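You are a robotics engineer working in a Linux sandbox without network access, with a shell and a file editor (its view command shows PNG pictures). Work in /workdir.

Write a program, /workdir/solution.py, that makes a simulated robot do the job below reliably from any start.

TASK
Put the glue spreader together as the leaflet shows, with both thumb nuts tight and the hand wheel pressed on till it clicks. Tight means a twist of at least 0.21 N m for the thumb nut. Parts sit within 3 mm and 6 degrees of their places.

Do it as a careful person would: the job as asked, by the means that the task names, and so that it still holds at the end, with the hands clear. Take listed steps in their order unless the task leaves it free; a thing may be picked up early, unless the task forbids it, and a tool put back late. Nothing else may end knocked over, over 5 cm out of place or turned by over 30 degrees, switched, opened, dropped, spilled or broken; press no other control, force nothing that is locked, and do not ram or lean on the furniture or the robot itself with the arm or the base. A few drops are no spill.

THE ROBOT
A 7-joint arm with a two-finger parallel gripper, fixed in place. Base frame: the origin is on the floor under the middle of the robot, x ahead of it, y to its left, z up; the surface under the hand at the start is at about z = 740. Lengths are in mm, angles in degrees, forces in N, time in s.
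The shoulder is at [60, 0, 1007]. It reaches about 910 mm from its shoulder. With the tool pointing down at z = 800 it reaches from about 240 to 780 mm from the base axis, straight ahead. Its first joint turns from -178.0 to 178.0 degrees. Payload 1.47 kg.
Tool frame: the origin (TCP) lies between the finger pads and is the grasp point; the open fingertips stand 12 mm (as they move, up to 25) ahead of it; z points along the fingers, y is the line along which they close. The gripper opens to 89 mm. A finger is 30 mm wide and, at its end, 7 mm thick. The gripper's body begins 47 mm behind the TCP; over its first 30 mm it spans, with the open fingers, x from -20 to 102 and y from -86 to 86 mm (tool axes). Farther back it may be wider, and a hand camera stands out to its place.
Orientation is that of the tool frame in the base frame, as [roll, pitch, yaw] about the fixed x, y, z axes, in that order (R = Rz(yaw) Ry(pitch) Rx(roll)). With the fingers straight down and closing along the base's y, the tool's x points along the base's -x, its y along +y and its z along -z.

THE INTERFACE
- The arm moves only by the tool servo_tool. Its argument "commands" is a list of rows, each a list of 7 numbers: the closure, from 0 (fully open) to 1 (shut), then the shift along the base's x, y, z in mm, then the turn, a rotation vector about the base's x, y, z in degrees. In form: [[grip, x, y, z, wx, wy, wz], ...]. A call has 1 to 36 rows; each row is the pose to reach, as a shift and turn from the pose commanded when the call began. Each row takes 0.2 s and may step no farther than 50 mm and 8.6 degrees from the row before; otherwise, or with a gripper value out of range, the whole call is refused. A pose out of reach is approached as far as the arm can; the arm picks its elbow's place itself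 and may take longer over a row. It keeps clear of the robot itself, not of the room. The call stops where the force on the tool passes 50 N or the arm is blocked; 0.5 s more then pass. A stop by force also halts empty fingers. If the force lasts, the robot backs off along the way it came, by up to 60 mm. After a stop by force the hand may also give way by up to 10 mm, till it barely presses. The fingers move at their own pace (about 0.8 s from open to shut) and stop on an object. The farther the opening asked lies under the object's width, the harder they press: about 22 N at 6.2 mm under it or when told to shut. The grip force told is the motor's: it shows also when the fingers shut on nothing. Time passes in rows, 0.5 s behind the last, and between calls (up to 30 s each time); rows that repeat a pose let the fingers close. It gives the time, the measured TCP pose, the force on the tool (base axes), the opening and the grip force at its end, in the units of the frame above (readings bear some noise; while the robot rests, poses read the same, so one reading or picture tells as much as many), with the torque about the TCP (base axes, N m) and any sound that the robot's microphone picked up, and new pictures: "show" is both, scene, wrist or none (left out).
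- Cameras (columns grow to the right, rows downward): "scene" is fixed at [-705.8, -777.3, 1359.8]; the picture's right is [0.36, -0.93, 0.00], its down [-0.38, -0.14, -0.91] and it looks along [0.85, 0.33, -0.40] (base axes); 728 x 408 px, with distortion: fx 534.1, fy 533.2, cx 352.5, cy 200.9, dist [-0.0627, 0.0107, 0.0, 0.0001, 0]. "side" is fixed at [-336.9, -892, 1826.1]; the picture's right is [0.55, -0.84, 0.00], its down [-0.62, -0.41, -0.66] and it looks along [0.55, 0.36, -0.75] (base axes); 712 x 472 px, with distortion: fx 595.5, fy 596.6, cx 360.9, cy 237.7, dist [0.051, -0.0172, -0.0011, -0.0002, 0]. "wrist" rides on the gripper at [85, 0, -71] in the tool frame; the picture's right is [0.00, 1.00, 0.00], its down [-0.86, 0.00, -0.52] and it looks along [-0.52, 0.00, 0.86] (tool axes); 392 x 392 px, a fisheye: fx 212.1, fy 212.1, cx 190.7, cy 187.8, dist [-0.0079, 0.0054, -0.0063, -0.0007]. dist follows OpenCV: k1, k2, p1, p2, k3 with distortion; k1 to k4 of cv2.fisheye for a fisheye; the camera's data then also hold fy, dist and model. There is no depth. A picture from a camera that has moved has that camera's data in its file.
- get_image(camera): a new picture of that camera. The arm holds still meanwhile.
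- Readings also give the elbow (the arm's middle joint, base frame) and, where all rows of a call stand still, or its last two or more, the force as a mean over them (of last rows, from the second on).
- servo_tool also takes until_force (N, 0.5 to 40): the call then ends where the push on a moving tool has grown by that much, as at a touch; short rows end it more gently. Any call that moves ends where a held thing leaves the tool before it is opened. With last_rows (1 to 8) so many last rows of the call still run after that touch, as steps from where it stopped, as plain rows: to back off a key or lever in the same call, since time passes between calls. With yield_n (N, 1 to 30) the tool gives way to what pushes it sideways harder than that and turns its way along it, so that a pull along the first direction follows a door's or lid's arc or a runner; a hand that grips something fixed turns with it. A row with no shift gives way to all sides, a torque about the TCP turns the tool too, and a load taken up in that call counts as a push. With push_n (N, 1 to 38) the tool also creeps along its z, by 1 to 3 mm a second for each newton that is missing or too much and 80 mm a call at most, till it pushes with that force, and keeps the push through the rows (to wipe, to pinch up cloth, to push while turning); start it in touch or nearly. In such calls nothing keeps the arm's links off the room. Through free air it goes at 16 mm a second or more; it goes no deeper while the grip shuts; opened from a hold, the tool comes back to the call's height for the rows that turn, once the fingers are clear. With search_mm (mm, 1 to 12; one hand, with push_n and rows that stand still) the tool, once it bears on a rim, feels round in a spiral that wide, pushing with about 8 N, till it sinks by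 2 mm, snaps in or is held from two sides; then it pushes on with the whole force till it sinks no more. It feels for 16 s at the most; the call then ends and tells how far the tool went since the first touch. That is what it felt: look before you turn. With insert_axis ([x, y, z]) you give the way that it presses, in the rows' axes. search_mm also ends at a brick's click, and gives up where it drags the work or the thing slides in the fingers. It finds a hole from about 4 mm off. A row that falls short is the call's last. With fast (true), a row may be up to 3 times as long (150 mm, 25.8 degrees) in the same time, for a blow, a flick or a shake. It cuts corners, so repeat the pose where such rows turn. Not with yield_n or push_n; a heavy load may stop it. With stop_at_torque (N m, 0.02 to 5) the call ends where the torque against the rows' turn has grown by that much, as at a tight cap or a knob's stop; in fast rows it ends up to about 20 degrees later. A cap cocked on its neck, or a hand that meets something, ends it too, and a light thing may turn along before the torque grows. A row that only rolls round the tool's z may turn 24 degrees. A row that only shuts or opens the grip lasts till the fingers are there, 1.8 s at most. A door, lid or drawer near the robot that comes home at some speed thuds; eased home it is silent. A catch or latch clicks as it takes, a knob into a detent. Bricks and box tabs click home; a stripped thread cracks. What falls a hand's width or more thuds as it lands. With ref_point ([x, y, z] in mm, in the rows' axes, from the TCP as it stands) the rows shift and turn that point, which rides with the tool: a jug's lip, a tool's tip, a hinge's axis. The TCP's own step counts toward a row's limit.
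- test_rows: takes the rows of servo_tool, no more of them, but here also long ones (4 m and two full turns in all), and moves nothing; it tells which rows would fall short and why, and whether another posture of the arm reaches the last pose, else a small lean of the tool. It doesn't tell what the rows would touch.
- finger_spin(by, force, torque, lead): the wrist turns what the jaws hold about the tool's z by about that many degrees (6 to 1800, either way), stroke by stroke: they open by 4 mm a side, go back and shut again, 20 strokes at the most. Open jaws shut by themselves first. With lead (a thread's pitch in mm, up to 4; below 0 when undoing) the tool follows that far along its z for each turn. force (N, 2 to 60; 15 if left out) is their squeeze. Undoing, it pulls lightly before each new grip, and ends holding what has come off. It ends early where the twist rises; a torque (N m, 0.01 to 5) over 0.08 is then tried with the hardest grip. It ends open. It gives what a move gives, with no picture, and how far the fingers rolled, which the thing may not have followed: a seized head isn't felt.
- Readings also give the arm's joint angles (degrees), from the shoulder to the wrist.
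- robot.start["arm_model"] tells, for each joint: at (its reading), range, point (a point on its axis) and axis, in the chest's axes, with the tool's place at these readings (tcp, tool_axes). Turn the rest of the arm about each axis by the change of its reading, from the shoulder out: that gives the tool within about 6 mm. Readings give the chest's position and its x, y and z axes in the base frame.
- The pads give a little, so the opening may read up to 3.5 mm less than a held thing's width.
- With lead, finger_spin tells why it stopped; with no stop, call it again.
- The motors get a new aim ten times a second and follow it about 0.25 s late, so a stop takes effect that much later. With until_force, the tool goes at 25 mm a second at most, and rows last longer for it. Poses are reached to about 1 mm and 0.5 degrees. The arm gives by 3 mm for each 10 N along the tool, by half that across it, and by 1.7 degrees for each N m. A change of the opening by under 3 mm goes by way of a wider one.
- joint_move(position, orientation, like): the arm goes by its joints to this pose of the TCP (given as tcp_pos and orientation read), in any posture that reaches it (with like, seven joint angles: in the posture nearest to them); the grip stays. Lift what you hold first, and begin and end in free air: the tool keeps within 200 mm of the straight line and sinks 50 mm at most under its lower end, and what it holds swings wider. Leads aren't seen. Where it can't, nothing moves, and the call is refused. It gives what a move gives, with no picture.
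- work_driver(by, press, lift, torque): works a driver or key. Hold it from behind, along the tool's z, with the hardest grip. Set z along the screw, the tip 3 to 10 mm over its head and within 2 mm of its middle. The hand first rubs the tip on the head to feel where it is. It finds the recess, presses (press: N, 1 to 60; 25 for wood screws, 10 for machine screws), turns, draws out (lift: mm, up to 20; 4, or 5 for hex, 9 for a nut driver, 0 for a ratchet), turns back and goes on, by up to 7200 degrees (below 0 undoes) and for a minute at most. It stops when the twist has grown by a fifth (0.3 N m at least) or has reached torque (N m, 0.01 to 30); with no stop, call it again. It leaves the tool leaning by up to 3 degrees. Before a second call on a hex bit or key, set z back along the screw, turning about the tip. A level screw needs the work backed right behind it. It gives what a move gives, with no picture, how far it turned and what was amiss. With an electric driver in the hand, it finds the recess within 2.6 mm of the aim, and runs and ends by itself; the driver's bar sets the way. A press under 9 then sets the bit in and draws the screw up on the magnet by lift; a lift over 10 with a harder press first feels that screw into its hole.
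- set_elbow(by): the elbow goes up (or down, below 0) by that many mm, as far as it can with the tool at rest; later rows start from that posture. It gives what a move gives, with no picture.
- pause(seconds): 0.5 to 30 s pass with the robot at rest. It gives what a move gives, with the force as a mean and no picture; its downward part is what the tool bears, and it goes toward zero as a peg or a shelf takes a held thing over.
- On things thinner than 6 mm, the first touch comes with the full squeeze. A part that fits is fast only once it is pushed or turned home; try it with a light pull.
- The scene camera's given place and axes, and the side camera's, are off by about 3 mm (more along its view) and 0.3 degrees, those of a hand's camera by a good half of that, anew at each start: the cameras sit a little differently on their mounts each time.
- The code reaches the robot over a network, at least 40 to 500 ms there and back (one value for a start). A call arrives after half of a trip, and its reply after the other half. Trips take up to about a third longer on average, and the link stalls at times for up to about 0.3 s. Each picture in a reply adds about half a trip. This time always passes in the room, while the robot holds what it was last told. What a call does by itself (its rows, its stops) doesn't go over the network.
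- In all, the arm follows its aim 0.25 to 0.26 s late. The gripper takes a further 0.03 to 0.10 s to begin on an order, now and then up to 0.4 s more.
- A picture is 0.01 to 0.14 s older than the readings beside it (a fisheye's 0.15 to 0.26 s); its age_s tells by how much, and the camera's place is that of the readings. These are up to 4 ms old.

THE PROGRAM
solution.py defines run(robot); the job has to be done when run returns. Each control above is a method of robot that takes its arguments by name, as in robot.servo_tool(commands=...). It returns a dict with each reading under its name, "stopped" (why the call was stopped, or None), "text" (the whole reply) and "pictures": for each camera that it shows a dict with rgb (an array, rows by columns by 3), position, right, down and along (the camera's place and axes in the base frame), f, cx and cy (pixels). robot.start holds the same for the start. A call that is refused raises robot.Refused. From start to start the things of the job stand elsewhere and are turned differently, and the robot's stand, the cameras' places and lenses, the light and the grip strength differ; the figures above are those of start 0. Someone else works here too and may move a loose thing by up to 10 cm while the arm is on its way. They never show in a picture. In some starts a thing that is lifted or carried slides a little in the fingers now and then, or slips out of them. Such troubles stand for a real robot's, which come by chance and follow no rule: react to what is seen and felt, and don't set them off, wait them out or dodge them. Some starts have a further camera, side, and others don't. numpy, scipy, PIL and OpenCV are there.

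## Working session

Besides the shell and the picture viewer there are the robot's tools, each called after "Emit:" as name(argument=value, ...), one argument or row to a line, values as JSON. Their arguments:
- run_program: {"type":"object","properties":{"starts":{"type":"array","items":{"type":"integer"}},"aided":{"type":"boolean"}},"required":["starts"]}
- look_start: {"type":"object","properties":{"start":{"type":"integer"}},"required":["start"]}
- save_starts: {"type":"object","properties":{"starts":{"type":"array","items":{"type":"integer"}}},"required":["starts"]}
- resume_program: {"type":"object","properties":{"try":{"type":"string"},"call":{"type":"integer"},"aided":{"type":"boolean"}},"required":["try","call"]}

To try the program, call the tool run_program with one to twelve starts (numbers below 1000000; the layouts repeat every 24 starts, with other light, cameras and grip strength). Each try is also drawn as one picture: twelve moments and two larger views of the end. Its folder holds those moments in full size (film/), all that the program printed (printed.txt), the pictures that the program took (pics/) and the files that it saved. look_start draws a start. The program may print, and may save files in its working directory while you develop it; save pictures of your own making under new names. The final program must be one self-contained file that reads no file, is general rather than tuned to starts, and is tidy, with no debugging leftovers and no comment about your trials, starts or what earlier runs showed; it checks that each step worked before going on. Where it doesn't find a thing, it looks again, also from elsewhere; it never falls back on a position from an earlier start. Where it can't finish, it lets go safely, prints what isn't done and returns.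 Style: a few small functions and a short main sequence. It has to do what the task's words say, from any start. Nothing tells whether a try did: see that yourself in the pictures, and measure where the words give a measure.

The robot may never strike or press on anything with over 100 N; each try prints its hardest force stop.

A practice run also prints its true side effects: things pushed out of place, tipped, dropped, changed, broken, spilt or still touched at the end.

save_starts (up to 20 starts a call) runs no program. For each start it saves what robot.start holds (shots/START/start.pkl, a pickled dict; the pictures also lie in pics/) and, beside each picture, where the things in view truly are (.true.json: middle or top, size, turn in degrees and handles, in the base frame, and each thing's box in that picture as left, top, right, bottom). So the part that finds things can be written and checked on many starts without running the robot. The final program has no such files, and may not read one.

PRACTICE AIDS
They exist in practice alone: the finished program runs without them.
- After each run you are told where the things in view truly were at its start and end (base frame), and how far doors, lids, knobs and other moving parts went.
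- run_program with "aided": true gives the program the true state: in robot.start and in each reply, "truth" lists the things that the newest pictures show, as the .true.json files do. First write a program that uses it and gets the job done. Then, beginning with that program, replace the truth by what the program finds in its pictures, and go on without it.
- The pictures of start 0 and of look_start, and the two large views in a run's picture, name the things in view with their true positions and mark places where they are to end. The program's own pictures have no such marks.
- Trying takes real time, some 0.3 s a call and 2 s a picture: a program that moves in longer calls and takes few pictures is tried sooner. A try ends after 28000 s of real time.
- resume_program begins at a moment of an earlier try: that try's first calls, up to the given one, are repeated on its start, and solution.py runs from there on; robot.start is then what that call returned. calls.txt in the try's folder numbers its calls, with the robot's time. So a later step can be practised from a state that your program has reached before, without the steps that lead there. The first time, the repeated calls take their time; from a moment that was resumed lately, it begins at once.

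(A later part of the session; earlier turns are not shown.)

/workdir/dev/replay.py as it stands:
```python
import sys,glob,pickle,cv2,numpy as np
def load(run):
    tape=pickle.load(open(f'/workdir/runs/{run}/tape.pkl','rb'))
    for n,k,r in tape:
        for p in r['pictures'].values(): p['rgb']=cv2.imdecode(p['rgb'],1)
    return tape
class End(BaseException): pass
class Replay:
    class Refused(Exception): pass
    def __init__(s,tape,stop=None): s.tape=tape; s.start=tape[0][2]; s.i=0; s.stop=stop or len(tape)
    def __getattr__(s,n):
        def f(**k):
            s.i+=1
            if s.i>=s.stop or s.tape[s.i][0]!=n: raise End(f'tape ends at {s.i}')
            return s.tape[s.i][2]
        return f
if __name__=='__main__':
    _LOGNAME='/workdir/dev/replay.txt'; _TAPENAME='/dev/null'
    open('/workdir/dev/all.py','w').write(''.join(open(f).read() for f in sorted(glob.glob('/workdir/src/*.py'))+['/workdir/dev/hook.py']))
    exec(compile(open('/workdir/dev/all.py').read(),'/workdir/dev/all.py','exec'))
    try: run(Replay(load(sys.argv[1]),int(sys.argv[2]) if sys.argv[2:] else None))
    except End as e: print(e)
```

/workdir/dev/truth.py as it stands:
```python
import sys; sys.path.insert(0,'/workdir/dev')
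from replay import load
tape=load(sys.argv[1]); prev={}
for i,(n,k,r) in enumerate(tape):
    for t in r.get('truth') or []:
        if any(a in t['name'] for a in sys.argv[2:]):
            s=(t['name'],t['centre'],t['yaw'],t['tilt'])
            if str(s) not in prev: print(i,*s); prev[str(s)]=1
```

```bash
cd /workdir && cat > /tmp/j.py <<'E'
import sys,pickle,numpy as np
def show(run,ids):
    tape=pickle.load(open(f'/workdir/runs/{run}/tape.pkl','rb'))
    for i in ids:
        n,k,r=tape[i]
        if 'joint angles' in r: print(i,n[:5],np.round(r['tcp_pos']),np.round(r['joint angles']),np.round(r['elbow']),r['width'])
show('022_start52',[283,286,287,289,297]); show('019_start28',[318,319,320,362,363,365,371])
E
python3 /tmp/j.py; sed -n '/>> do_step hand wheel/,$p' runs/022_start69/log.txt | cut -c1-230 | grep -v -E "picture|FITTED" | awk 'NR<75'
```

```text
283 servo [ 542. -194.  804.] [-12.  27. -12. 109.  12.  52.  26.] [ 234.  -50. 1246.] 68.1
286 servo [ 557. -215.  971.] [-14.  20. -14.  91.   8.  77.  28.] [ 199.  -50. 1265.] 56.2
287 servo [314.  23. 969.] [-14. -56.  23. 158.  10.  68. 175.] [-146.   70. 1210.] 56.2
289 servo [314.  23. 823.] [-17. -40.  41. 175.  24.  35. 175.] [ -80.   79. 1256.] 56.2
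297 servo [315.  23. 826.] [-19. -42.  43. 174.  26.  36. 174.] [ -87.   86. 1254.] 56.2
318 servo [ 561. -222.  971.] [-15.  21. -13.  88.   8.  78.  26.] [ 204.  -49. 1265.] 56.1
319 servo [259.  25. 968.] [ 129.  114. -129.  157.   41.  104.  134.] [-86. 241. 919.] 55.5
320 servo [ 260.   25. 1044.] [ 124.  101. -140.  147.   30.  102.  133.] [-75. 265. 992.] 53.4
362 servo [460. 258. 970.] [-15.  11.  52. 106. -10.  75.  -5.] [ 157.   19. 1285.] 52.1
363 servo [249.  25. 968.] [  18.  -60.   21.  162.  -13.   82. -155.] [-161.  -50. 1195.] 52.1
365 servo [249.  26. 813.] [  16.  -40.   28.  180.  -15.   49. -137.] [ -96.  -22. 1260.] 52.1
371 servo [269.  27. 815.] [  10.  -34.   29.  176.  -19.   46. -136.] [ -73.    0. 1274.] 51.5
>> do_step hand wheel
  no plan[fetch]
>> park hand wheel
  plan[park] tool [-6.74 -8.14 14.09] z [ 0.38  0.46 -0.8 ] w 56 c1.0 [-51. 830. 801.  -8.  36. -68.] [-58. 479. 782.  33.  17.   7.]
>> pick hand wheel
   #283 t=1092 servo 5r g0.50 d[-35.9, 21.0, -0.4]  -> [602.6, -320.0, 962.6] F [0.6, 0.1, 0.0] w 44.6
   #284 t=1096 servo 16r g0.50 d[-139.0, -163.7, -3.7]  -> [463.6, -484.4, 958.8] F [0.3, -0.8, 0.1] w 44.6
   #285 t=1099 servo 8r g0.50 d[111.1, -133.1, -0.0]  -> [574.4, -616.0, 958.9] F [0.7, -0.4, 0.2] w 44.6
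  refit hand wheel score 0.31 moved [ 0.4   0.64 -0.  ] -0.1 at [ 592.57 -650.78  786.9 ]
   #287 t=1102 servo 1r g0.24 d[0.0, 0.0, 0.0]  -> [574.3, -615.7, 958.7] F [-1.2, 0.0, -0.5] w 67.9 mean force: [0.22, -0.02, -0.13]
   #288 t=1108 servo 28r g0.24 d[0.6, -0.9, -121.7] {'until_force': 8} -> [575.8, -617.9, 837.0] F [0.0, -0.2, -0.2] w 67.9
  refit hand wheel score 0.47 moved [-0.07  0.5   0.  ] -0.1 at [ 593.06 -650.91  786.9 ]
   #290 t=1112 servo 13r g0.24 d[12.9, -24.0, -36.0] {'until_force': 8} -> [588.6, -641.1, 801.2] F [0.5, 1.1, -0.1] w 67.9
   #291 t=1114 servo 1r g1.00 d[0.0, 0.0, 0.0]  -> [588.8, -641.3, 801.8] F [-0.7, -0.5, 1.9] w 53.1 mean force: [-0.4, 0.31, 0.92]
   #292 t=1117 servo 9r g1.00 d[-10.4, -24.9, -0.0] {'until_force': 20} -> [578.2, -666.5, 800.8] F [0.6, -0.5, 0.7] w 53.1
>> set_down
   #293 t=1121 servo 12r g1.00 d[-4.1, 5.5, 166.4]  -> [573.1, -661.1, 966.9] F [-0.1, 0.8, -0.1] w 53.1
   #294 t=1124 servo 14r g1.00 d[-127.0, 163.6, 0.1]  -> [446.7, -497.3, 967.7] F [-0.3, 0.3, -0.5] w 53.1
   #295 t=1128 servo 13r g1.00 d[-132.5, 91.3, -0.0]  -> [314.0, -406.2, 967.3] F [0.0, -0.8, -0.3] w 53.1
   #296 t=1136 servo 36r g1.00 d[0.0, 0.0, -168.5] {'until_force': 5} -> [314.5, -406.5, 799.2] F [-0.1, 0.4, 0.1] w 53.1
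   #297 t=1137 servo 1r g1.00 d[-0.0, 0.1, -1.5] {'until_force': 5} -> [314.3, -406.6, 798.3] F [0.5, -0.6, -0.5] w 53.1
   #298 t=1141 servo 17r g1.00 d[-0.0, 0.1, -18.1] {'until_force': 3} -> [314.3, -406.2, 782.7] F [-0.7, 0.5, -0.8] w 53.1 stopped in row 16: TOUCH
>> release
   #299 t=1143 servo 1r g0.28 d[0.0, 0.0, 0.0]  -> [314.3, -406.2, 782.7] F [0.3, 0.0, -0.4] w 64.2 mean force: [-0.26, -0.09, -0.25]
   #300 t=1146 servo 12r g0.28 d[-26.8, -2.8, 36.0] {'until_force': 8} -> [287.6, -409.6, 818.2] F [-0.6, -0.2, -1.5] w 64.2
  plan[fetch] tool [ 2.3   0.   17.46] z [-0.13  0.   -0.99] w 56 c1.0 [-57. 487. 785.  -2.  -7.  12.] [ -36.  462.  815.   -8.    9. -168.]
>> pick hand wheel
   #301 t=1150 servo 7r g0.28 d[0.1, -0.6, 140.1]  -> [287.6, -409.5, 959.5] F [-0.5, -0.5, -0.3] w 64.2
   #302 t=1153 servo 9r g0.28 d[43.4, -1.4, -7.1]  -> [331.6, -411.1, 952.0] F [0.1, 0.1, -0.2] w 64.2
  refit hand wheel score 0.07 moved [ 0.06 -6.34 -0.  ] 3.4 at [ 320.79 -409.75  768.  ]
!! TROUBLE the hand wheel is not where it was
>> get_clear
   #304 t=1155 servo 1r g0.28 d[0.0, 0.0, 0.0]  -> [331.2, -411.0, 951.7] F [-0.4, 0.4, -0.1] w 64.2 mean force: [0.25, -0.11, 0.23]
   #305 t=1157 servo 5r g0.28 d[0.1, 0.0, 75.0]  -> [331.5, -410.6, 1026.3] F [-0.7, 0.1, 0.0] w 64.2
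   #306 t=1159 joint   -> [296.7, -358.8, 1030.1] F [0.0, -0.7, -0.1] w 64.2 [-59, -26, 2, 139, 2, 45, -2]
   #307 t=1160 servo 1r g0.00 d[0.0, 0.0, 0.0]  -> [296.9, -358.7, 1029.8] F [-0.5, -0.3, 0.6] w 88.6 mean force: [0.06, 0.1, 0.03]
>> survey
   #308 t=1162 servo 5r g0.00 d[-20.5, -12.7, -10.0]  -> [275.9, -371.4, 1020.3] F [-0.7, -0.6, 0.7] w 88.6
   #310 t=1165 servo 7r g0.00 d[65.5, -112.4, -0.0]  -> [341.1, -484.4, 1019.7] F [-0.3, -0.1, -0.9] w 88.6
   #312 t=1169 servo 11r g0.00 d[204.3, 205.8, 0.0]  -> [546.8, -277.2, 1019.2] F [0.3, -0.2, -0.2] w 88.6
   #314 t=1172 servo 7r g0.00 d[-112.9, 64.4, 0.1]  -> [433.8, -213.1, 1020.0] F [-0.3, -0.7, 0.5] w 88.6
   #316 t=1176 servo 9r g0.00 d[56.7, 215.1, 0.0]  -> [489.8, 1.8, 1019.7] F [0.8, -0.1, 0.3] w 88.6
   #318 t=1179 servo 7r g0.00 d[130.0, 0.4, 0.0]  -> [619.7, 2.1, 1020.3] F [0.9, 0.2, 0.0] w 88.6
   #320 t=1187 servo 17r g0.00 d[-73.3, -327.3, -70.0]  -> [545.8, -325.2, 948.8] F [-0.1, -0.1, 0.1] w 88.6
   #322 t=1192 servo 15r g0.00 d[0.1, 0.0, 0.2]  -> [547.0, -325.4, 950.0] F [0.0, -0.1, 0.5] w 88.6
   #324 t=1196 servo 15r g0.00 d[-0.0, 0.0, 0.0]  -> [547.3, -325.7, 950.2] F [0.0, 0.3, -0.8] w 88.6
   #326 t=1201 servo 15r g0.00 d[-0.1, 0.1, -0.0]  -> [547.0, -325.1, 950.4] F [0.2, 0.6, 0.6] w 88.6
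  refit hand wheel score 0.19 moved [ -0.32 -12.19  -0.  ] -2.9 at [ 316.38 -413.62  768.  ]
  mount [ 1.83  0.58 -2.12] [ 0.06 -0.03 -0.04]
   frame  [ 554.3 -308.   818.5] 155.4 tilt 0
   leaflet  [ 842.2 -273.6  877.5] -88.6 tilt 0
   rack  [ 516.3 -626.4  770.9] -113.1 tilt 0
   hand wheel  [ 320.9 -418.6  768. ] -47.9 tilt 0
<< survey 9.0s
>> make_room
<< make_room 10.1s
>> do_step hand wheel
  plan[fetch] tool [ 2.3   0.   17.46] z [-0.13  0.   -0.99] w 56 c1.0 [-58. 489. 785.  -1.  -7.  10.] [ -36.  462.  815.   -8.    9. -168.]
>> pick hand wheel
   #328 t=1223 servo 19r g0.00 d[-224.9, -94.5, 1.7]  -> [322.0, -420.1, 951.8] F [0.5, 0.6, 1.2] w 88.6
  refit hand wheel score 0.19 moved [ 0.81 -0.28 -0.  ] -0.3 at [ 316.71 -414.41  768.  ]
   #330 t=1225 servo 1r g0.24 d[0.0, 0.0, 0.0]  -> [322.0, -420.1, 951.8] F [-0.6, 0.2, 0.0] w 68.1 mean force: [0.09, -0.05, 0.26]
   #331 t=1231 servo 28r g0.24 d[0.3, -0.7, -121.7] {'until_force': 8} -> [322.3, -421.0, 830.3] F [-0.3, 0.1, -0.7] w 68.1
  refit hand wheel score 0.26 moved [ 1.01  0.34 -0.  ] -1.2 at [ 317.63 -414.94  768.  ]
   #333 t=1236 servo 12r g0.24 d[-3.0, 3.9, -44.6] {'until_force': 8} -> [318.4, -416.7, 785.6] F [0.0, -0.4, 0.4] w 68.1
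   #334 t=1238 servo 1r g1.00 d[0.0, 0.0, 0.0]  -> [318.5, -416.8, 786.0] F [0.3, 0.4, -0.1] w 52.0 mean force: [0.02, -0.21, 0.28]
   #335 t=1240 servo 9r g1.00 d[0.0, 0.0, 25.0] {'until_force': 20} -> [319.6, -417.2, 810.6] F [-0.5, -0.4, 0.4] w 51.7
>> insert hand wheel
   #336 t=1244 servo 12r g1.00 d[0.6, -0.4, 160.4]  -> [319.9, -416.7, 971.5] F [0.2, -0.2, -0.7] w 51.7
   #337 t=1249 servo 24r g1.00 d[94.4, 155.8, -0.4]  -> [413.9, -261.6, 970.9] F [0.3, -0.4, -0.1] w 51.7
  held hand wheel match0 0.31 best 0.31(0) shift [0.09 0.   0.84] turn [ 0.   -0.02 -0.  ]
   #339 t=1258 servo 34r g1.00 d[0.1, 0.2, -154.2] {'until_force': 6} -> [413.8, -260.9, 816.7] F [0.7, 0.0, -1.1] w 51.7 [-139, -17, 108, 142, 17, 25, 160]
>> feel_in 12 5
   #340 t=1260 servo 5r g1.00 d[0.0, 0.0, 0.0]  -> [413.8, -260.8, 816.8] F [0.7, 0.2, -0.7] w 51.7 mean force: [0.0, 0.14, -0.37] [-139, -17, 108, 142, 17, 25, 160]
```

```bash
cd /workdir && python3 dev/truth.py 022_start69 wheel | tail -32 | cut -c1-100; echo; python3 dev/truth.py 022_start52 wheel | sed -n 1,30p | cut -c1-100;  echo; python3 dev/truth.py 019_start45 wheel | tail -12; cat /tmp/collect.txt
```

```text
453 hand wheel [416.0, -265.0, 788.0] -104.0 96
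455 hand wheel [414.0, -267.0, 791.0] -104.0 96
456 hand wheel [415.0, -268.0, 791.0] -104.0 96
458 hand wheel [414.0, -266.0, 788.0] -104.0 96
459 hand wheel [416.0, -267.0, 787.0] -104.0 96
460 hand wheel [416.0, -267.0, 786.0] -104.0 96
461 hand wheel [415.0, -265.0, 790.0] -103.0 97
464 hand wheel [413.0, -267.0, 789.0] -103.0 96
465 hand wheel [415.0, -269.0, 788.0] -104.0 96
467 hand wheel [415.0, -265.0, 787.0] -103.0 96
469 hand wheel [416.0, -265.0, 787.0] -104.0 96
470 hand wheel [415.0, -266.0, 791.0] -103.0 97
471 hand wheel [415.0, -267.0, 791.0] -104.0 96
472 hand wheel [416.0, -267.0, 791.0] -104.0 96
473 hand wheel [414.0, -266.0, 792.0] -103.0 97
474 hand wheel [414.0, -266.0, 945.0] -103.0 96
475 hand wheel [516.0, -70.0, 944.0] 105.0 96
476 hand wheel [516.0, -69.0, 776.0] 105.0 96
477 hand wheel [516.0, -69.0, 775.0] 105.0 96
478 hand wheel [516.0, -70.0, 766.0] 105.0 97
479 hand wheel [513.0, -70.0, 766.0] 89.0 90
480 hand wheel [513.0, -70.0, 766.0] 90.0 90
514 hand wheel [512.0, -70.0, 791.0] 90.0 90
515 hand wheel [513.0, -70.0, 951.0] 90.0 90
516 hand wheel [411.0, -263.0, 952.0] -113.0 90
518 hand wheel [410.0, -263.0, 797.0] -114.0 90
521 hand wheel [417.0, -267.0, 797.0] -114.0 90
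522 hand wheel [418.0, -267.0, 797.0] -114.0 90
523 hand wheel [414.0, -265.0, 797.0] -114.0 90
524 hand wheel [416.0, -267.0, 797.0] -114.0 90
526 hand wheel [414.0, -265.0, 796.0] -114.0 90
527 hand wheel [430.0, -273.0, 798.0] -114.0 90

0 hand wheel [545.0, -196.0, 787.0] 141.0 90
125 hand wheel [545.0, -196.0, 787.0] 142.0 90
126 hand wheel [545.0, -196.0, 787.0] 150.0 90
186 hand wheel [545.0, -196.0, 787.0] -156.0 90
284 hand wheel [544.0, -196.0, 787.0] -147.0 90
285 hand wheel [559.0, -218.0, 788.0] -147.0 90
286 hand wheel [559.0, -218.0, 954.0] -146.0 90
287 hand wheel [311.0, 19.0, 953.0] -88.0 90
289 hand wheel [311.0, 20.0, 807.0] -88.0 90
291 hand wheel [313.0, 19.0, 953.0] -89.0 90
294 hand wheel [311.0, 20.0, 952.0] -88.0 90
295 hand wheel [311.0, 19.0, 951.0] -88.0 90
297 hand wheel [312.0, 20.0, 810.0] -86.0 90
298 hand wheel [312.0, 20.0, 953.0] -86.0 90
299 hand wheel [460.0, 259.0, 953.0] -45.0 90
300 hand wheel [460.0, 259.0, 784.0] -44.0 90
301 hand wheel [460.0, 259.0, 783.0] -44.0 90
302 hand wheel [459.0, 260.0, 768.0] -44.0 90
303 hand wheel [455.0, 264.0, 767.0] -45.0 90
304 hand wheel [452.0, 266.0, 766.0] -46.0 90
337 hand wheel [458.0, 262.0, 766.0] -43.0 90
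338 hand wheel [457.0, 263.0, 790.0] -43.0 90
339 hand wheel [456.0, 263.0, 952.0] -43.0 90
340 hand wheel [608.0, 84.0, 951.0] -86.0 90
342 hand wheel [608.0, 85.0, 951.0] -86.0 90
343 hand wheel [348.0, 368.0, 950.0] -45.0 90
344 hand wheel [349.0, 369.0, 782.0] -45.0 90
345 hand wheel [349.0, 369.0, 781.0] -45.0 90
346 hand wheel [348.0, 368.0, 766.0] -45.0 90
347 hand wheel [348.0, 369.0, 766.0] -45.0 90

304 hand wheel [333.0, -406.0, 767.0] -135.0 90
305 hand wheel [336.0, -403.0, 766.0] -134.0 90
313 hand wheel [336.0, -403.0, 766.0] -135.0 90
314 hand wheel [336.0, -402.0, 790.0] -135.0 90
315 hand wheel [336.0, -402.0, 951.0] -135.0 90
316 hand wheel [412.0, -261.0, 951.0] 63.0 90
318 hand wheel [412.0, -261.0, 797.0] 63.0 90
321 hand wheel [418.0, -264.0, 797.0] 63.0 90
322 hand wheel [419.0, -264.0, 797.0] 63.0 90
323 hand wheel [417.0, -263.0, 797.0] 63.0 90
324 hand wheel [431.0, -271.0, 798.0] 64.0 90
325 hand wheel [432.0, -271.0, 798.0] 63.0 90
Setback: the hand wheel does not go in.
Setback: the hand wheel has shifted in the fingers.
Setback: the frame is not to be seen.
Setback: the frame is not to be seen.
Setback: the frame is not to be seen.
Setback: the frame is not to be seen.
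Not done: hand wheel.
022_start52 418 419 79
```

```bash
cd /workdir && wc -l src/*.py && cat /tmp/collect.txt; cat src/10_geometry.py src/20_shapes.py src/30_parts.py
```

```text
   73 src/10_geometry.py
  112 src/20_shapes.py
  169 src/30_parts.py
  157 src/40_vision.py
   50 src/45_find.py
  117 src/50_arm.py
  133 src/60_cell.py
  116 src/70_plan.py
  190 src/75_survey.py
  126 src/80_hand.py
  187 src/90_job.py
 1430 total
Setback: the hand wheel does not go in.
Setback: the hand wheel has shifted in the fingers.
Setback: the frame is not to be seen.
Setback: the frame is not to be seen.
Setback: the frame is not to be seen.
Setback: the frame is not to be seen.
Not done: hand wheel.
022_start52 418 419 79
import contextlib
import functools
import itertools
from collections import namedtuple

import cv2
import numpy as np
from scipy.spatial.transform import Rotation

# ---------------------------------------------------------------- geometry

X, Y, Z = np.eye(3)


def rot(vector):
    """Rotation matrix of a rotation vector in degrees."""
    return cv2.Rodrigues(np.radians(np.asarray(vector, float)))[0]


def rot_vector(matrix):
    return np.degrees(Rotation.from_matrix(matrix).as_rotvec())


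def pose(position=(0, 0, 0), turn=(0, 0, 0)):
    """4x4 pose from a position and a rotation vector or matrix."""
    result = np.eye(4)
    result[:3, :3] = rot(turn) if np.ndim(turn) == 1 else turn
    result[:3, 3] = position
    return result


def inv(T):
    return pose(-T[:3, :3].T @ T[:3, 3], T[:3, :3].T)


def apply(T, points):
    return np.asarray(points, float) @ T[:3, :3].T + T[:3, 3]


def shifted(T, shift):
    return pose(T[:3, 3] + shift, T[:3, :3])


def turned(T, turn, about=None):
    """T turned by a rotation vector in base axes, about a point or its own origin."""
    about = T[:3, 3] if about is None else np.asarray(about, float)
    return pose(about, turn) @ shifted(T, -about)


def norm(v):
    return np.linalg.norm(v, axis=-1)


def unit(v):
    return v / (np.linalg.norm(v, axis=-1, keepdims=True) + 1e-12)


def bearing_of(v):
    return np.degrees(np.arctan2(v[1], v[0]))


def heading(angle):
    return rot(Z * angle)[:, 0]


def wrap(angle, period=360):
    return (angle + period / 2) % period - period / 2


def angle_between(a, b):
    return np.degrees(np.arccos(np.clip(unit(a) @ unit(b), -1, 1)))


# ---------------------------------------------------------------- shapes

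class Solid:
    """Convex body between two rings of corners; a smooth one shows only its outline."""

    def __init__(self, low, high, smooth=False, drawn=True):
        middle = (low.mean(0) + high.mean(0)) / 2
        after, high_after = np.roll(low, -1, 0), np.roll(high, -1, 0)
        sides = unit(np.cross(after - low, high - low))
        sides *= np.sign(((low - middle) * sides).sum(1))[:, None]
        cap = np.tile(unit(high.mean(0) - low.mean(0)), (len(low), 1))
        self.normals = np.r_[sides, cap[:1], -cap[:1]]
        self.offsets = (self.normals * np.r_[low, high[:1], low[:1]]).sum(1)
        self.corners = np.r_[low, high]
        self.skin = np.concatenate([self.corners, (low + high) / 2, (low + after) / 2, (high + high_after) / 2])
        self.edges = [(low, after, sides, -cap, False), (high, high_after, sides, cap, False),
                      (low, high, sides, np.roll(sides, 1, 0), smooth)] if drawn else []

    def depth(self, points):
        """How far points lie inside (below 0: outside)."""
        return (self.offsets - points @ self.normals.T).min(-1)

    def crossing(self, origin, rays):
        """Where the rays origin + t * ray enter and leave the body."""
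        rate = rays @ self.normals.T
        t = (self.offsets - origin @ self.normals.T) / np.where(abs(rate) < 1e-9, 1e-9, rate)
        return np.where(rate <= -1e-9, t, -np.inf).max(1), np.where(rate > -1e-9, t, np.inf).min(1)


def ring(centre, radius, axis=2, corners=48, arc=(0, 360)):
    angles = np.radians(np.linspace(*arc, corners + 1))
    flat = np.c_[radius * np.cos(angles), radius * np.sin(angles), 0 * angles]
    return np.roll(flat, axis + 1, 1) + centre


def box(xs, ys, zs, drawn=True):
    outline = [(xs[i], ys[j]) for i, j in ((0, 0), (1, 0), (1, 1), (0, 1))]
    return Solid(*(np.c_[outline, np.full(4, z)].astype(float) for z in zs), drawn=drawn)


def rod(axis, span, radius, at=(0, 0, 0), end_radius=None, corners=48):
    ends = [np.add(at, np.eye(3)[axis] * s) for s in span]
    radii = radius, end_radius or radius
    return Solid(*(ring(e, r, axis, corners)[:-1] for e, r in zip(ends, radii)), smooth=corners > 12)


def mark(line, normal):
    """A line on a face, such as the rim of a hole."""
    normals = np.tile(normal, (len(line) - 1, 1)).astype(float)
    return line[:-1], line[1:], normals, normals, False


class Shape:
    """A part as a set of solids, with points spread along its edges."""

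    def __init__(self, solids, marks=(), step=3.0):
        self.solids = solids
        groups = [(e, s) for s in solids for e in s.edges] + [(m, None) for m in marks]
        columns = []
        for (start, end, left, right, smooth), owner in groups:
            length = norm(end - start)
            count = np.maximum(1, np.round(length / step)).astype(int)
            edge = np.repeat(np.arange(len(count)), count)
            share = np.concatenate([(np.arange(n) + 0.5) / n for n in count])
            points = start[edge] + share[:, None] * (end - start)[edge]
            free = np.ones(len(edge), bool)
            for other in solids:
                if owner is not None and other is not owner:
                    free &= other.depth(points) < -0.2
            free &= (length[edge] > step / 2) | (edge % max(1, int(step / length.mean())) == 0)
            columns.append([c[free] for c in (points, unit(end - start)[edge], left[edge], right[edge],
                                              np.full(len(edge), smooth))])
        self.points, self.tangents, self.left, self.right, self.smooth = map(np.concatenate, zip(*columns))
        self.corners = np.concatenate([s.corners for s in solids])
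        self.middle, self.half = (self.corners.min(0) + self.corners.max(0)) / 2, np.ptp(self.corners, axis=0) / 2
        self.radius = norm(self.corners - self.middle).max()
        probes = np.concatenate([self.corners, self.points])
        self.probes = probes[np.unique(np.round(probes / 4), axis=0, return_index=True)[1]]

    def touches(self, points, margin):
        for axis in range(3):
            points = points[abs(points[..., axis] - self.middle[axis]) < self.half[axis] + margin]
        return len(points) > 0 and any(solid.depth(points).max() > -margin for solid in self.solids)

    def hides(self, eye, points, margin=1.0):
        """Which points the shape hides from the eye (all in the shape's axes)."""
        rays = points - eye
        hidden, length = np.zeros(len(points), bool), norm(rays)
        if not (norm(np.cross(self.middle - eye, rays)) < self.radius * length).any():
            return hidden
        for solid in self.solids:
            enter, leave = solid.crossing(eye, rays)
            hidden |= ((np.minimum(leave, 1) - enter) * length > margin) & (enter > 0)
        return hidden

    def seen_from(self, eye):
        """Indices of the edge points that an eye sees."""
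        rays = unit(eye - self.points)
        left, right = (rays * self.left).sum(1), (rays * self.right).sum(1)
        shown = np.flatnonzero(np.where(self.smooth, left * right < 0, np.maximum(left, right) > 0.05))
        return shown[~self.hides(eye, self.points[shown], np.where(self.smooth[shown], 6, 1))]


def collide(a, at_a, b, at_b, margin):
    """Whether two shapes come within a margin of each other; the first may have many poses."""
    a_in_b = inv(at_b) @ np.reshape(at_a, (-1, 4, 4))
    a_in_b = a_in_b[norm(a_in_b[:, :3] @ [*a.middle, 1] - b.middle) < a.radius + b.radius + margin]
    turns, shifts = a_in_b[:, :3, :3], a_in_b[:, None, :3, 3]
    return len(a_in_b) > 0 and (a.touches((b.probes - shifts) @ turns, margin)
                                or b.touches(a.probes @ turns.transpose(0, 2, 1) + shifts, margin))


# ---------------------------------------------------------------- the parts
# The frame's axes: x along the rollers toward the hand wheel, y away from the feed table,
# z up from the bench. All other parts have their x along the frame's x when they are fitted.

BENCH = 740.0
POST_X, POST_TOP, STUD_Y, STUD_TOP = 90.3, 137.5, 25.0, 157.0
SIDES = (1, -1)


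def frame_shape():
    solids = [box((-108, 108), (-98, 60), (0, 12)), box((-62, 62), (-97, -56), (77, 80.3))]
    for s in SIDES:
        xs = (s * (POST_X - 5.9), s * (POST_X + 5.9))
        solids += [box(xs, (t * 13.7, t * 37), (12, POST_TOP)) for t in SIDES]
        solids += [box(xs, (-13.7, 13.7), (12, 40)), box((s * 45, s * 55), (-89.7, -66.6), (12, 77)),
                   rod(2, (POST_TOP, STUD_TOP), 3.9, (s * POST_X, s * STUD_Y, 0), corners=24)]
    return Shape(solids)


def pan_shape():
    solids = [box((-58, 58), (-24, 24), (0, 2), drawn=False), box((-62, 62), (-28, 28), (1.5, 2.5))]
    for s in SIDES:
        solids += [box((-60, 60), (s * 27, s * 29), (3, 32), False), box((s * 61, s * 63), (-26, 26), (3, 32), False)]
    corners = np.array([(1, 1, 1), (-1, 1, 1), (-1, -1, 1), (1, -1, 1), (1, 1, 1)])
    return Shape(solids, [mark(corners * size, Z) for size in ((63, 29, 32), (61, 27, 32), (60, 26, 3))])


def bearing_shape(height):
    solids, marks = [box((-10.6, 10.6), (-6.7, 6.7), (6.7 * (height > 30), height - 6.7), drawn=False)], []
    for s in SIDES:
        solids += [box((s * 6.7, s * 10.6), (t * 6.7, t * 17), (0, height)) for t in SIDES]
        solids += [box((-6.7, 6.7), (s * 6.7, s * 13), (0, height))]
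        marks += [mark(ring((s * 10.6, 0, height), 6.7, 0, 12, (180, 360)), X * s),
                  mark(ring((s * 10.6, 0, 0), 6.7, 0, 12, (0, 180)) * (1, 1, height > 30), X * s)]
    return Shape(solids, marks, step=1.5)


def roller_shape(driven):
    solids = [rod(0, (-55, 55), 23.9), rod(0, (-104, -78), 5.9), rod(0, (78, 112 if driven else 104), 5.9)]
    solids += [rod(0, (s * 55, s * 78), 8.9) for s in SIDES] + [rod(0, (112, 128), 3.9)] * driven
    return Shape(solids)


def bridge_shape():
    solids, marks = [box((-75.5, 75.5), (-11.5, 11.5), (22, 30))], []
    for s in SIDES:
        solids += [box((s * 75.5, s * 105), (-36.8, 36.8), (22, 30)), box((s * 85, s * 96), (-12, 12), (0, 22))]
        marks += [mark(ring((s * POST_X, s * STUD_Y, 30), 5.1, corners=16), Z)]
    return Shape(solids, marks)


def nut_shape():
    knob = Solid(*(ring(Z * z, 15, corners=10, arc=(18, 378))[:-1] for z in (5.8, 17)))
    return Shape([knob, rod(2, (0, 5.8), 8.5)], [mark(ring(Z * 17, 4.7, corners=16), Z)], step=1.5)


def wheel_shape():
    knob = -20 * Z
    return Shape([rod(0, (-5.5, 5.5), 28), rod(0, (-10, -5.5), 10), rod(0, (5.5, 15), 2.5, knob, 5),
                  rod(0, (15, 23.5), 5, knob)], step=2)


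def leaflet_shape():
    side = np.array([(0, 0, 0), (0, 111, 275), (0, 130, 0)], float)
    sheet = np.array([side[j] + 210 * s * X for j, s in ((0, 1), (1, 1), (1, -1), (0, -1), (0, 1))])
    return Shape([Solid(side - 210 * X, side + 210 * X, drawn=False)], [mark(sheet, unit(Z * 111 - Y * 275))], step=8)


def rack_shape():
    rests = [box((s * 85, s * 95), (y - 12, y + 12), (8, 40)) for s in SIDES for y in (0, -80)]
    return Shape([box((-125, 125), (-116, 124), (0, 8)), box((-32, -22), (69, 99), (8, 62)), *rests], step=5)


def grips(sites, holds, spins=(0,)):
    """Tool poses all round a part, in its axes.

    A site is (point, closing axis, width, cost); a hold says how far the fingertips reach past it and aside of it."""
    result = []
    for (point, closing, width, cost), tilt, side in itertools.product(sites, np.arange(-180, 180, 7.5), SIDES):
        along, across = rot(closing * tilt) @ -Z, closing * side
        at_site = pose(point, np.c_[np.cross(across, along), across, along])
        for (bite, aside), spin in itertools.product(holds, spins):
            tool = pose(turn=X * spin) @ at_site @ pose((aside, 0, bite - tip_reach(width)))
            result.append(Grip(tool, width, cost + (holds[0][0] - bite) / 6 + (aside / 6) ** 2))
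    return result


def tip_reach(opening):
    """How far the fingertips stand ahead of the TCP."""
    return np.sqrt(55.0 ** 2 - (opening / 2 - 9) ** 2) - 30


@functools.cache
def hand_shape(opening):
    """The gripper with its camera, in tool axes."""
    def slab(xs, ys, z):
        return box(xs, ys, (z, z + 1)).corners[:4]

    tip, pad = tip_reach(opening), opening / 2
    solids = [Solid(slab((-20, 29), (-50, 50), -46), slab((-38, 38), (-50, 50), -150)),
              rod(2, (-260, -150), 48, corners=12), box((-58, -25), (-17, 17), (-117, -75)),
              box((75, 111), (-15, 15), (-96, -60)), box((38, 75), (-6, 6), (-122, -88))]
    for s in SIDES:
        def span(inner, outer):
            return s * (pad + inner), s * (pad + outer)
        solids += [Solid(slab((-15, 15), span(0, 7), tip), slab((-15, 15), span(0, 13), tip - 37)),
                   Solid(slab((-15, 15), span(3, 19), tip - 37), slab((-15, 15), span(8 - pad, 48), tip - 68))]
    return Shape(solids, step=6)


Grip = namedtuple("Grip", "tool width cost")
# twins: the poses in which a part looks the same; rests: the turns in which it can lie, the usual one first
Part = namedtuple("Part", "shape colour count twins rests grips", defaults=(1, [np.eye(4)], [0 * X], []))
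LOOSE_GRIP = 20  # grips that cost this much only serve to move a part about the bench
HALF_TURNS = [pose(turn=Z * a) for a in (0, 180)]
SPINS = [pose(turn=X * a) for a in range(0, 360, 10)]
ANY_SIDE = [0 * X, 90 * X, 90 * Y, 180 * X]
SMALL_HOLDS = [(5, 0), (1, 0), *itertools.product((5, 1), (-12, -6, 6, 12))]
PAN_SITES = ([((x, s * 28, 24), Y, 2, 1 + abs(x) / 30) for x in (0, 38, -38) for s in SIDES]
             + [((s * 62, 0, 24), X, 2, 3) for s in SIDES] + [((x, 0, 24), Y, 58, abs(x) / 30) for x in (0, 38, -38)]
             + [((x, 0, 8), Y, 58, LOOSE_GRIP) for x in (0, 50, -50)])
BRIDGE_SITES = ([((x, 0, 26), Y, 23, abs(x) / 15) for x in (0, 25, -25, 50, -50)]
                + [((s * POST_X, t * 29, 26), X, 29.5, 8) for s in SIDES for t in SIDES])
POST_SITES = [site for s in SIDES for site in (((s * POST_X, -25, 122), X, 11.8, 0), ((s * POST_X, 0, 112), Y, 74, 20))]
ROLLER_GRIPS = grips([((x, 0, 0), Y, 48, abs(x) / 5) for x in (0, 10, -10)], [(9, 0), (6, 0)])


def bearing_sites(height):
    point = (0, 0, height)
    return [(point, X, 21.2, 0), (point, Y, 34, 1), *((point, unit(X + s * Y), 39, LOOSE_GRIP) for s in SIDES)]


PARTS = {
    "leaflet": Part(leaflet_shape(), "white"),
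    "rack": Part(rack_shape(), "wood"),
    "frame": Part(frame_shape(), "green", grips=grips(POST_SITES, [(4, 0), (0, 0)])),
    "pan": Part(pan_shape(), "yellow", 1, HALF_TURNS, ANY_SIDE, grips(PAN_SITES, [(0, 0), (-2, 0)])),
    "bridge": Part(bridge_shape(), "pale", 1, HALF_TURNS, [0 * X, 42 * X, 90 * X, 180 * X], grips(BRIDGE_SITES, [(9, 0), (5, 0), (1, 0)])),
    "rubber roller": Part(roller_shape(False), "red", 1, [h @ s for h in HALF_TURNS for s in SPINS], grips=ROLLER_GRIPS),
    "grooved roller": Part(roller_shape(True), "pale", 1, SPINS, grips=ROLLER_GRIPS),
    "hand wheel": Part(wheel_shape(), "dark", rests=[0 * Y, -90 * Y, 113 * Y],
                       grips=grips([((x, 0, 0), Y, 56, abs(x) / 6) for x in (0, 4, 8)], [(10, 0), (4, 0)], range(0, 180, 15))),
    "tall bearing": Part(bearing_shape(50), "pale", 2, [h @ f for h in HALF_TURNS for f in (pose(), pose(50 * Z, 180 * X))],
                         ANY_SIDE[:3], grips(bearing_sites(42), [(9, 0), (6, 0), (2, 0), (2, 7), (2, -7)])),
    "brass bearing": Part(bearing_shape(18), "yellow", 2, HALF_TURNS, ANY_SIDE, grips(bearing_sites(11), SMALL_HOLDS)),
    "thumb nut": Part(nut_shape(), "dark", 2, [pose(turn=Z * a) for a in range(0, 360, 36)], [0 * X, 90 * Y, 180 * X],
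                      grips([((0, 0, 11), X, 28.5, 0)], SMALL_HOLDS)),
}
IN_RACK = {"rubber roller": pose((0, 0, 39)), "grooved roller": pose((0, -80, 39)), "hand wheel": pose((-7, 84, 47))}

# seat: the part's place in the frame's axes; entry: from there to where it is just clear;
# slack: how far short of its seat the hand may leave it; drops: heights from which it may slide home by itself
Step = namedtuple("Step", "name seat entry slack drops", defaults=[2.5, (0,)])
STEPS = [Step("pan", (0, 0, 12), 12 * Z),
         *(Step("brass bearing", (s * POST_X, 0, 40), 102 * Z, drops=(32, 38, 44)) for s in SIDES),
         Step("grooved roller", (0, 0, 58), 92 * Z),
         *(Step("tall bearing", (s * POST_X, 0, 58), 84 * Z) for s in SIDES),
         Step("rubber roller", (0, 0, 108), 42 * Z),
         Step("bridge", (0, 0, 115.5), 27 * Z),
         *(Step("thumb nut", (s * POST_X, s * STUD_Y, 145.5), 16 * Z, 9.5) for s in SIDES),
         Step("hand wheel", (122, 0, 58), 23 * X, 12)]


def resting(name, turn, yaws):
    """The poses of a part that lies on the bench with this turn, its middle over the origin."""
    shape, poses = PARTS[name].shape, [pose(turn=rot(Z * yaw) @ rot(turn)) for yaw in yaws]
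    return [shifted(T, (*-apply(T, shape.middle)[:2], BENCH - apply(T, shape.corners)[:, 2].min())) for T in poses]
```

```bash
cd /workdir && cat src/40_vision.py src/45_find.py
```

```text
# ---------------------------------------------------------------- seeing

# Ranges of log(red / green), log(blue / green) and log(green), each counted from the bench's own.
COLOURS = {"green": ((-9, -0.65), (-0.1, 1.2), (-9, 9)), "yellow": ((-0.25, 0.8), (-9, -0.4), (-9, 9)),
           "red": ((0.8, 9), (-0.2, 9), (-9, 9)), "pale": ((-0.8, 0.1), (0.3, 1.3), (-1.6, 9)),
           "dark": ((-0.62, 0.2), (0.25, 1.3), (-9, -0.5)), "wood": ((-0.15, 0.5), (-0.4, 0.25), (-9, 9)),
           "white": ((-0.8, 0.1), (0.3, 1.3), (0.2, 9))}
ON_BENCH = np.array([50, 50, 0.02, 0.01, 0.01, 30])  # how far a fit may shift (mm) and turn (degrees) a thing
Mask = namedtuple("Mask", "patches sizes centres")  # patches: a number for each pixel, 0 for other colours, -1 if hidden


class View:
    """One picture of the hand's fisheye camera."""

    def __init__(self, picture, tool, opening):
        self.light = (picture["rgb"].astype(np.float32) / 255) ** 2.2
        logs = np.log(cv2.GaussianBlur(self.light, (0, 0), 0.8) + 0.002)
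        self.tint = logs[..., [0, 2, 1]] - logs[..., 1:2] * (1, 1, 0)
        axes = np.array([picture[k] for k in ("right", "down", "along")], float).T
        self.told = self.eye = pose(picture["position"], Rotation.from_matrix(axes).as_matrix())
        self.focal, self.centre = np.array([[picture["f"], picture["fy"]], [picture["cx"], picture["cy"]]], float)
        self.bend = [*picture["dist"][::-1], 1]
        self.tool, self.size = tool, np.array(self.light.shape[1::-1])
        self.pixels = np.dstack(np.meshgrid(*map(np.arange, self.size)))
        far = self.eye[:3, 3] + 300 * self.rays(self.pixels[1::3, 1::3])
        hand = hand_shape(round(opening)).hides(apply(inv(tool), self.eye[:3, 3]), apply(inv(tool), far.reshape(-1, 3)))
        hand = cv2.resize(hand.reshape(far.shape[:2]).astype(np.uint8), self.size, interpolation=cv2.INTER_NEAREST)
        self.open = (norm(self.pixels - self.centre) < self.focal[0]) & (cv2.dilate(hand, np.ones((7, 7))) == 0)
        self.opening = opening

    def project(self, points):
        local = apply(inv(self.eye), points)
        off_axis = norm(local[..., :2]) + 1e-9
        angle = np.minimum(np.arctan2(off_axis, local[..., 2]), 1.35)
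        return self.centre + self.focal * local[..., :2] * (angle * np.polyval(self.bend, angle ** 2) / off_axis)[..., None]

    def rays(self, pixels):
        flat = (np.asarray(pixels, float) - self.centre) / self.focal
        bent = angle = norm(flat) + 1e-9
        for _ in range(3):
            angle = bent / np.polyval(self.bend, np.minimum(angle, 1.1) ** 2)
        return np.concatenate([flat * (np.sin(angle) / bent)[..., None], np.cos(angle)[..., None]], -1) @ self.eye[:3, :3].T

    def on_level(self, pixels, height):
        rays = self.rays(pixels)
        return self.eye[:3, 3] + rays * ((height - self.eye[2, 3]) / np.minimum(rays[..., 2:], -0.05))

    def coloured(self, colour, bench_tint):
        low, high = np.array(COLOURS[colour]).T + bench_tint
        return ((self.tint > low) & (self.tint < high)).all(-1)

    def outline(self, shape, T):
        """The pixels that a shape covers."""
        mask = np.zeros(self.size[::-1], np.uint8)
        for solid in shape.solids:
            corners = np.round(16 * self.project(apply(T, solid.skin))).astype(np.int32)
            cv2.fillConvexPoly(mask, cv2.convexHull(corners), 1, shift=4)
        return mask > 0

    def edge_offsets(self, pixels, normals, reach):
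        """How far along each normal the nearest strong edge lies, and its contrast."""
        steps = np.arange(-reach - 1, reach + 1.01, 0.5)
        across = pixels[:, None] + steps[:, None] * normals[:, None]
        lines = [(across + k * normals[:, None, ::-1] * (1, -1)).astype(np.float32) for k in (-1, 0, 1)]
        profile = sum(cv2.remap(self.light, q[..., 0], q[..., 1], cv2.INTER_CUBIC) for q in lines) / 3
        slope, steps = norm(profile[:, 2:] - profile[:, :-2]), steps[1:-1]
        peaks = (slope[:, 1:-1] >= slope[:, 2:]) & (slope[:, 1:-1] > slope[:, :-2])
        merit = peaks * slope[:, 1:-1] * np.exp(-(steps[1:-1] / reach) ** 2)
        row, best = np.arange(len(pixels)), merit.argmax(1) + 1
        before, at, after = (slope[row, best + k] for k in (-1, 0, 1))
        offsets = steps[best] + np.clip(0.25 * (before - after) / (before - 2 * at + after - 1e-9), -0.25, 0.25)
        return offsets, (merit.max(1) > 0) * 0.6 * at / (norm(profile[row, best + 1]) + 0.02) ** 0.55

    def edges(self, shape, T, covers, reach):
        """A shape's visible edge points, with pixel offset, weight, and pixels gained per mm of shift."""
        eye = self.eye[:3, 3]
        shown = shape.seen_from(apply(inv(T), eye))
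        pixels = self.project(apply(T, shape.points[shown]))
        shown = shown[(norm(pixels - self.centre) < self.focal[0]) & ((pixels > 5) & (pixels < self.size - 6)).all(1)]
        for cover, at in [(hand_shape(round(self.opening)), self.tool), *covers]:
            shown = shown[~cover.hides(apply(inv(at), eye), apply(inv(at) @ T, shape.points[shown]))]
        points = apply(T, shape.points[shown])
        if not len(points):
            return points, np.zeros(0), np.zeros(0), points
        pixels = self.project(points)
        flow = np.stack([self.project(points + 0.1 * axis) - pixels for axis in (X, Y, Z)], 1) / 0.1
        normals = unit(np.einsum("ni,nij->nj", shape.tangents[shown] @ T[:3, :3].T, flow))[:, ::-1] * (1, -1)
        offsets, contrast = self.edge_offsets(pixels, normals, reach)
        return points, offsets, np.clip((contrast - 0.008) / 0.04, 0, 1), np.einsum("nij,nj->ni", flow, normals)


def twist_rows(points, gain, T):
    """How the offsets change as the points shift and turn with the axes T."""
    return np.c_[gain @ T[:3, :3], np.radians(np.cross(points - T[:3, 3], gain)) @ T[:3, :3]]


def robust_solve(rows, offsets, weights, freedom, tolerance, so_far=0):
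    """The step that best explains the offsets, given how free each unknown is and how far it has gone."""
    step, weights = np.zeros(rows.shape[1]), weights * min(1, 150 / (weights.sum() + 1))
    for _ in range(6):
        weighted = rows.T * weights / (1 + ((offsets - rows @ step) / tolerance) ** 2)
        step = np.linalg.solve(weighted @ rows + np.diag(freedom ** -2.0), weighted @ offsets - so_far / freedom ** 2)
    return step


def fit(views, shape, T, covers=(), freedom=ON_BENCH, axes=np.eye(3), reaches=(5, 3, 2, 1.5)):
    """Lay a shape's edges on the pictures; returns its pose and the share of edges that match."""
    so_far = np.zeros(6)
    for reach in reaches:
        points, offsets, weights, gain = map(np.concatenate, zip(*(v.edges(shape, T, covers, reach) for v in views)))
        if len(points) < 12:
            return T, 0.0
        pivot = pose(apply(T, shape.middle), axes)
        rows = twist_rows(points, gain, pivot)
        step = robust_solve(rows, offsets, weights, freedom, max(0.3, reach / 5), so_far)
        T, so_far = pivot @ pose(step[:3], step[3:]) @ inv(pivot) @ T, so_far + step
    return T, float(np.mean(weights * np.exp(-((offsets - rows @ step) / 0.7) ** 2)))


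def best_of(fits):
    return max(fits, key=lambda found: found[1])


def fit_mount(views, shape, T, covers):
    """Fit the camera's seat on the hand along with the pose of a thing seen from several sides."""
    mount = inv(views[0].told) @ views[0].eye
    for reach in (5, 4, 3, 2, 2, 1.5):
        parts = []
        for view in views:
            view.eye = view.told @ mount
            points, offsets, weights, gain = view.edges(shape, T, covers, reach)
            parts.append((np.c_[twist_rows(points, gain, T), -twist_rows(points, gain, view.eye)], offsets, weights))
        freedom = np.r_[50, 50, 0.01, 0.01, 0.01, 30, [10] * 3, [2] * 3]
        step = robust_solve(*map(np.concatenate, zip(*parts)), freedom, max(0.3, reach / 5))
        T, mount = T @ pose(step[:3], step[3:6]), mount @ pose(step[6:9], step[9:])
    return T, mount


def blobs(view, mask, height, least):
    """Where the patches of a mask lie if they are at this height, largest first."""
    points = view.on_level(mask.centres[1:], height)
    areas = mask.sizes[1:] * (norm(points - view.eye[:3, 3]) / view.focal[0]) ** 2
    return [points[i] for i in np.argsort(-areas) if areas[i] > least]


def slide_outline(view, evidence, shape, T, reach):
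    """Shift a pose so that its outline holds the most evidence and its surround the least."""
    inside = view.outline(shape, T).astype(np.uint8)
    surround = cv2.dilate(inside, np.ones((7, 7))) - inside
    left, top, width, height = cv2.boundingRect(inside + surround)
    if inside.sum() < 20 or not surround.any():
        return T, 0.0
    template = (inside / inside.sum() - 0.7 * surround / surround.sum())[top:top + height, left:left + width]
    window = np.pad(evidence, reach)[top:top + height + 2 * reach, left:left + width + 2 * reach]
    _, score, _, shift = cv2.minMaxLoc(cv2.matchTemplate(window, template.astype(np.float32), cv2.TM_CCORR))
    middle = apply(T, shape.middle)
    return shifted(T, view.on_level(view.project(middle) + shift - reach, middle[2]) - middle), score


def agreement(views, masks, shape, T):
    """How well a pose's outlines match the colour patches that they lie on, from 0 to 1."""
    total, weights = 0, 3
    for view, mask in zip(views, masks):
        under = mask.patches[view.outline(shape, T)]
        visible, hits = (under >= 0).sum(), under[under > 0]
        total += np.sqrt(visible) * len(hits) / (visible + mask.sizes[np.unique(hits)].sum() - len(hits) + 1)
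        weights += np.sqrt(visible)
    return total / weights


def climb(views, masks, shape, T, shifts=(X, Y), turns=(Z,)):
    """Shift and turn a pose for as long as it agrees better."""
    best, step = agreement(views, masks, shape, T), shape.radius / 6
    while step > 2.5:
        moves = [shifted(T, s * step * axis) for s in SIDES for axis in shifts]
        moves += [turned(T, axis * np.degrees(s * step / shape.radius), apply(T, shape.middle)) for s in SIDES for axis in turns]
        scores = [agreement(views, masks, shape, move) for move in moves]
        if max(scores) > best + 0.002:
            best, T = max(scores), moves[np.argmax(scores)]
        else:
            step /= 2
    return T


def search(views, masks, shape, rests, covers, allowed):
    """Every pose in which the pictures may show a shape, as (score, pose), the best first."""
    found, tried, sides = [], [], np.sort(2 * shape.half)
    seeds = [(norm(view.project(point) - view.centre), point, view, mask) for view, mask in zip(views, masks)
             for point in blobs(view, mask, apply(rests[0], shape.middle)[2], 0.07 * sides[1] * sides[2])]
    for _, point, view, mask in sorted(seeds, key=lambda seed: seed[0]):
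        if not allowed(point) or sum(weight for weight, p in tried if norm(p - point) < shape.radius) >= 3:
            continue
        reach = int(4 + 0.5 * shape.radius * view.focal[0] / norm(point - view.eye[:3, 3]))
        evidence = np.float32(np.where(mask.patches < 0, 0.3, mask.patches > 0))
        starts = [shifted(rest, (point - apply(rest, shape.middle)) * (1, 1, 0)) for rest in rests]
        tries = sorted((slide_outline(view, evidence, shape, T, reach) for T in starts), key=lambda t: -t[1])
        nearest = sorted(views, key=lambda v: norm(v.project(point) - v.centre))[:3]
        best = 0
        for T, rough in tries[:4]:
            if rough > max(0.3, tries[0][1] - 0.12):
                T, match = fit(nearest, shape, climb(views, masks, shape, T), covers, reaches=(7, 5, 3, 2, 1.5))
                found.append((match * agreement(views, masks, shape, T), T))
                best = max(best, found[-1][0])
        tried.append((3 if best > 0.3 else 1, point))
    return sorted(found, key=lambda f: -f[0])
```

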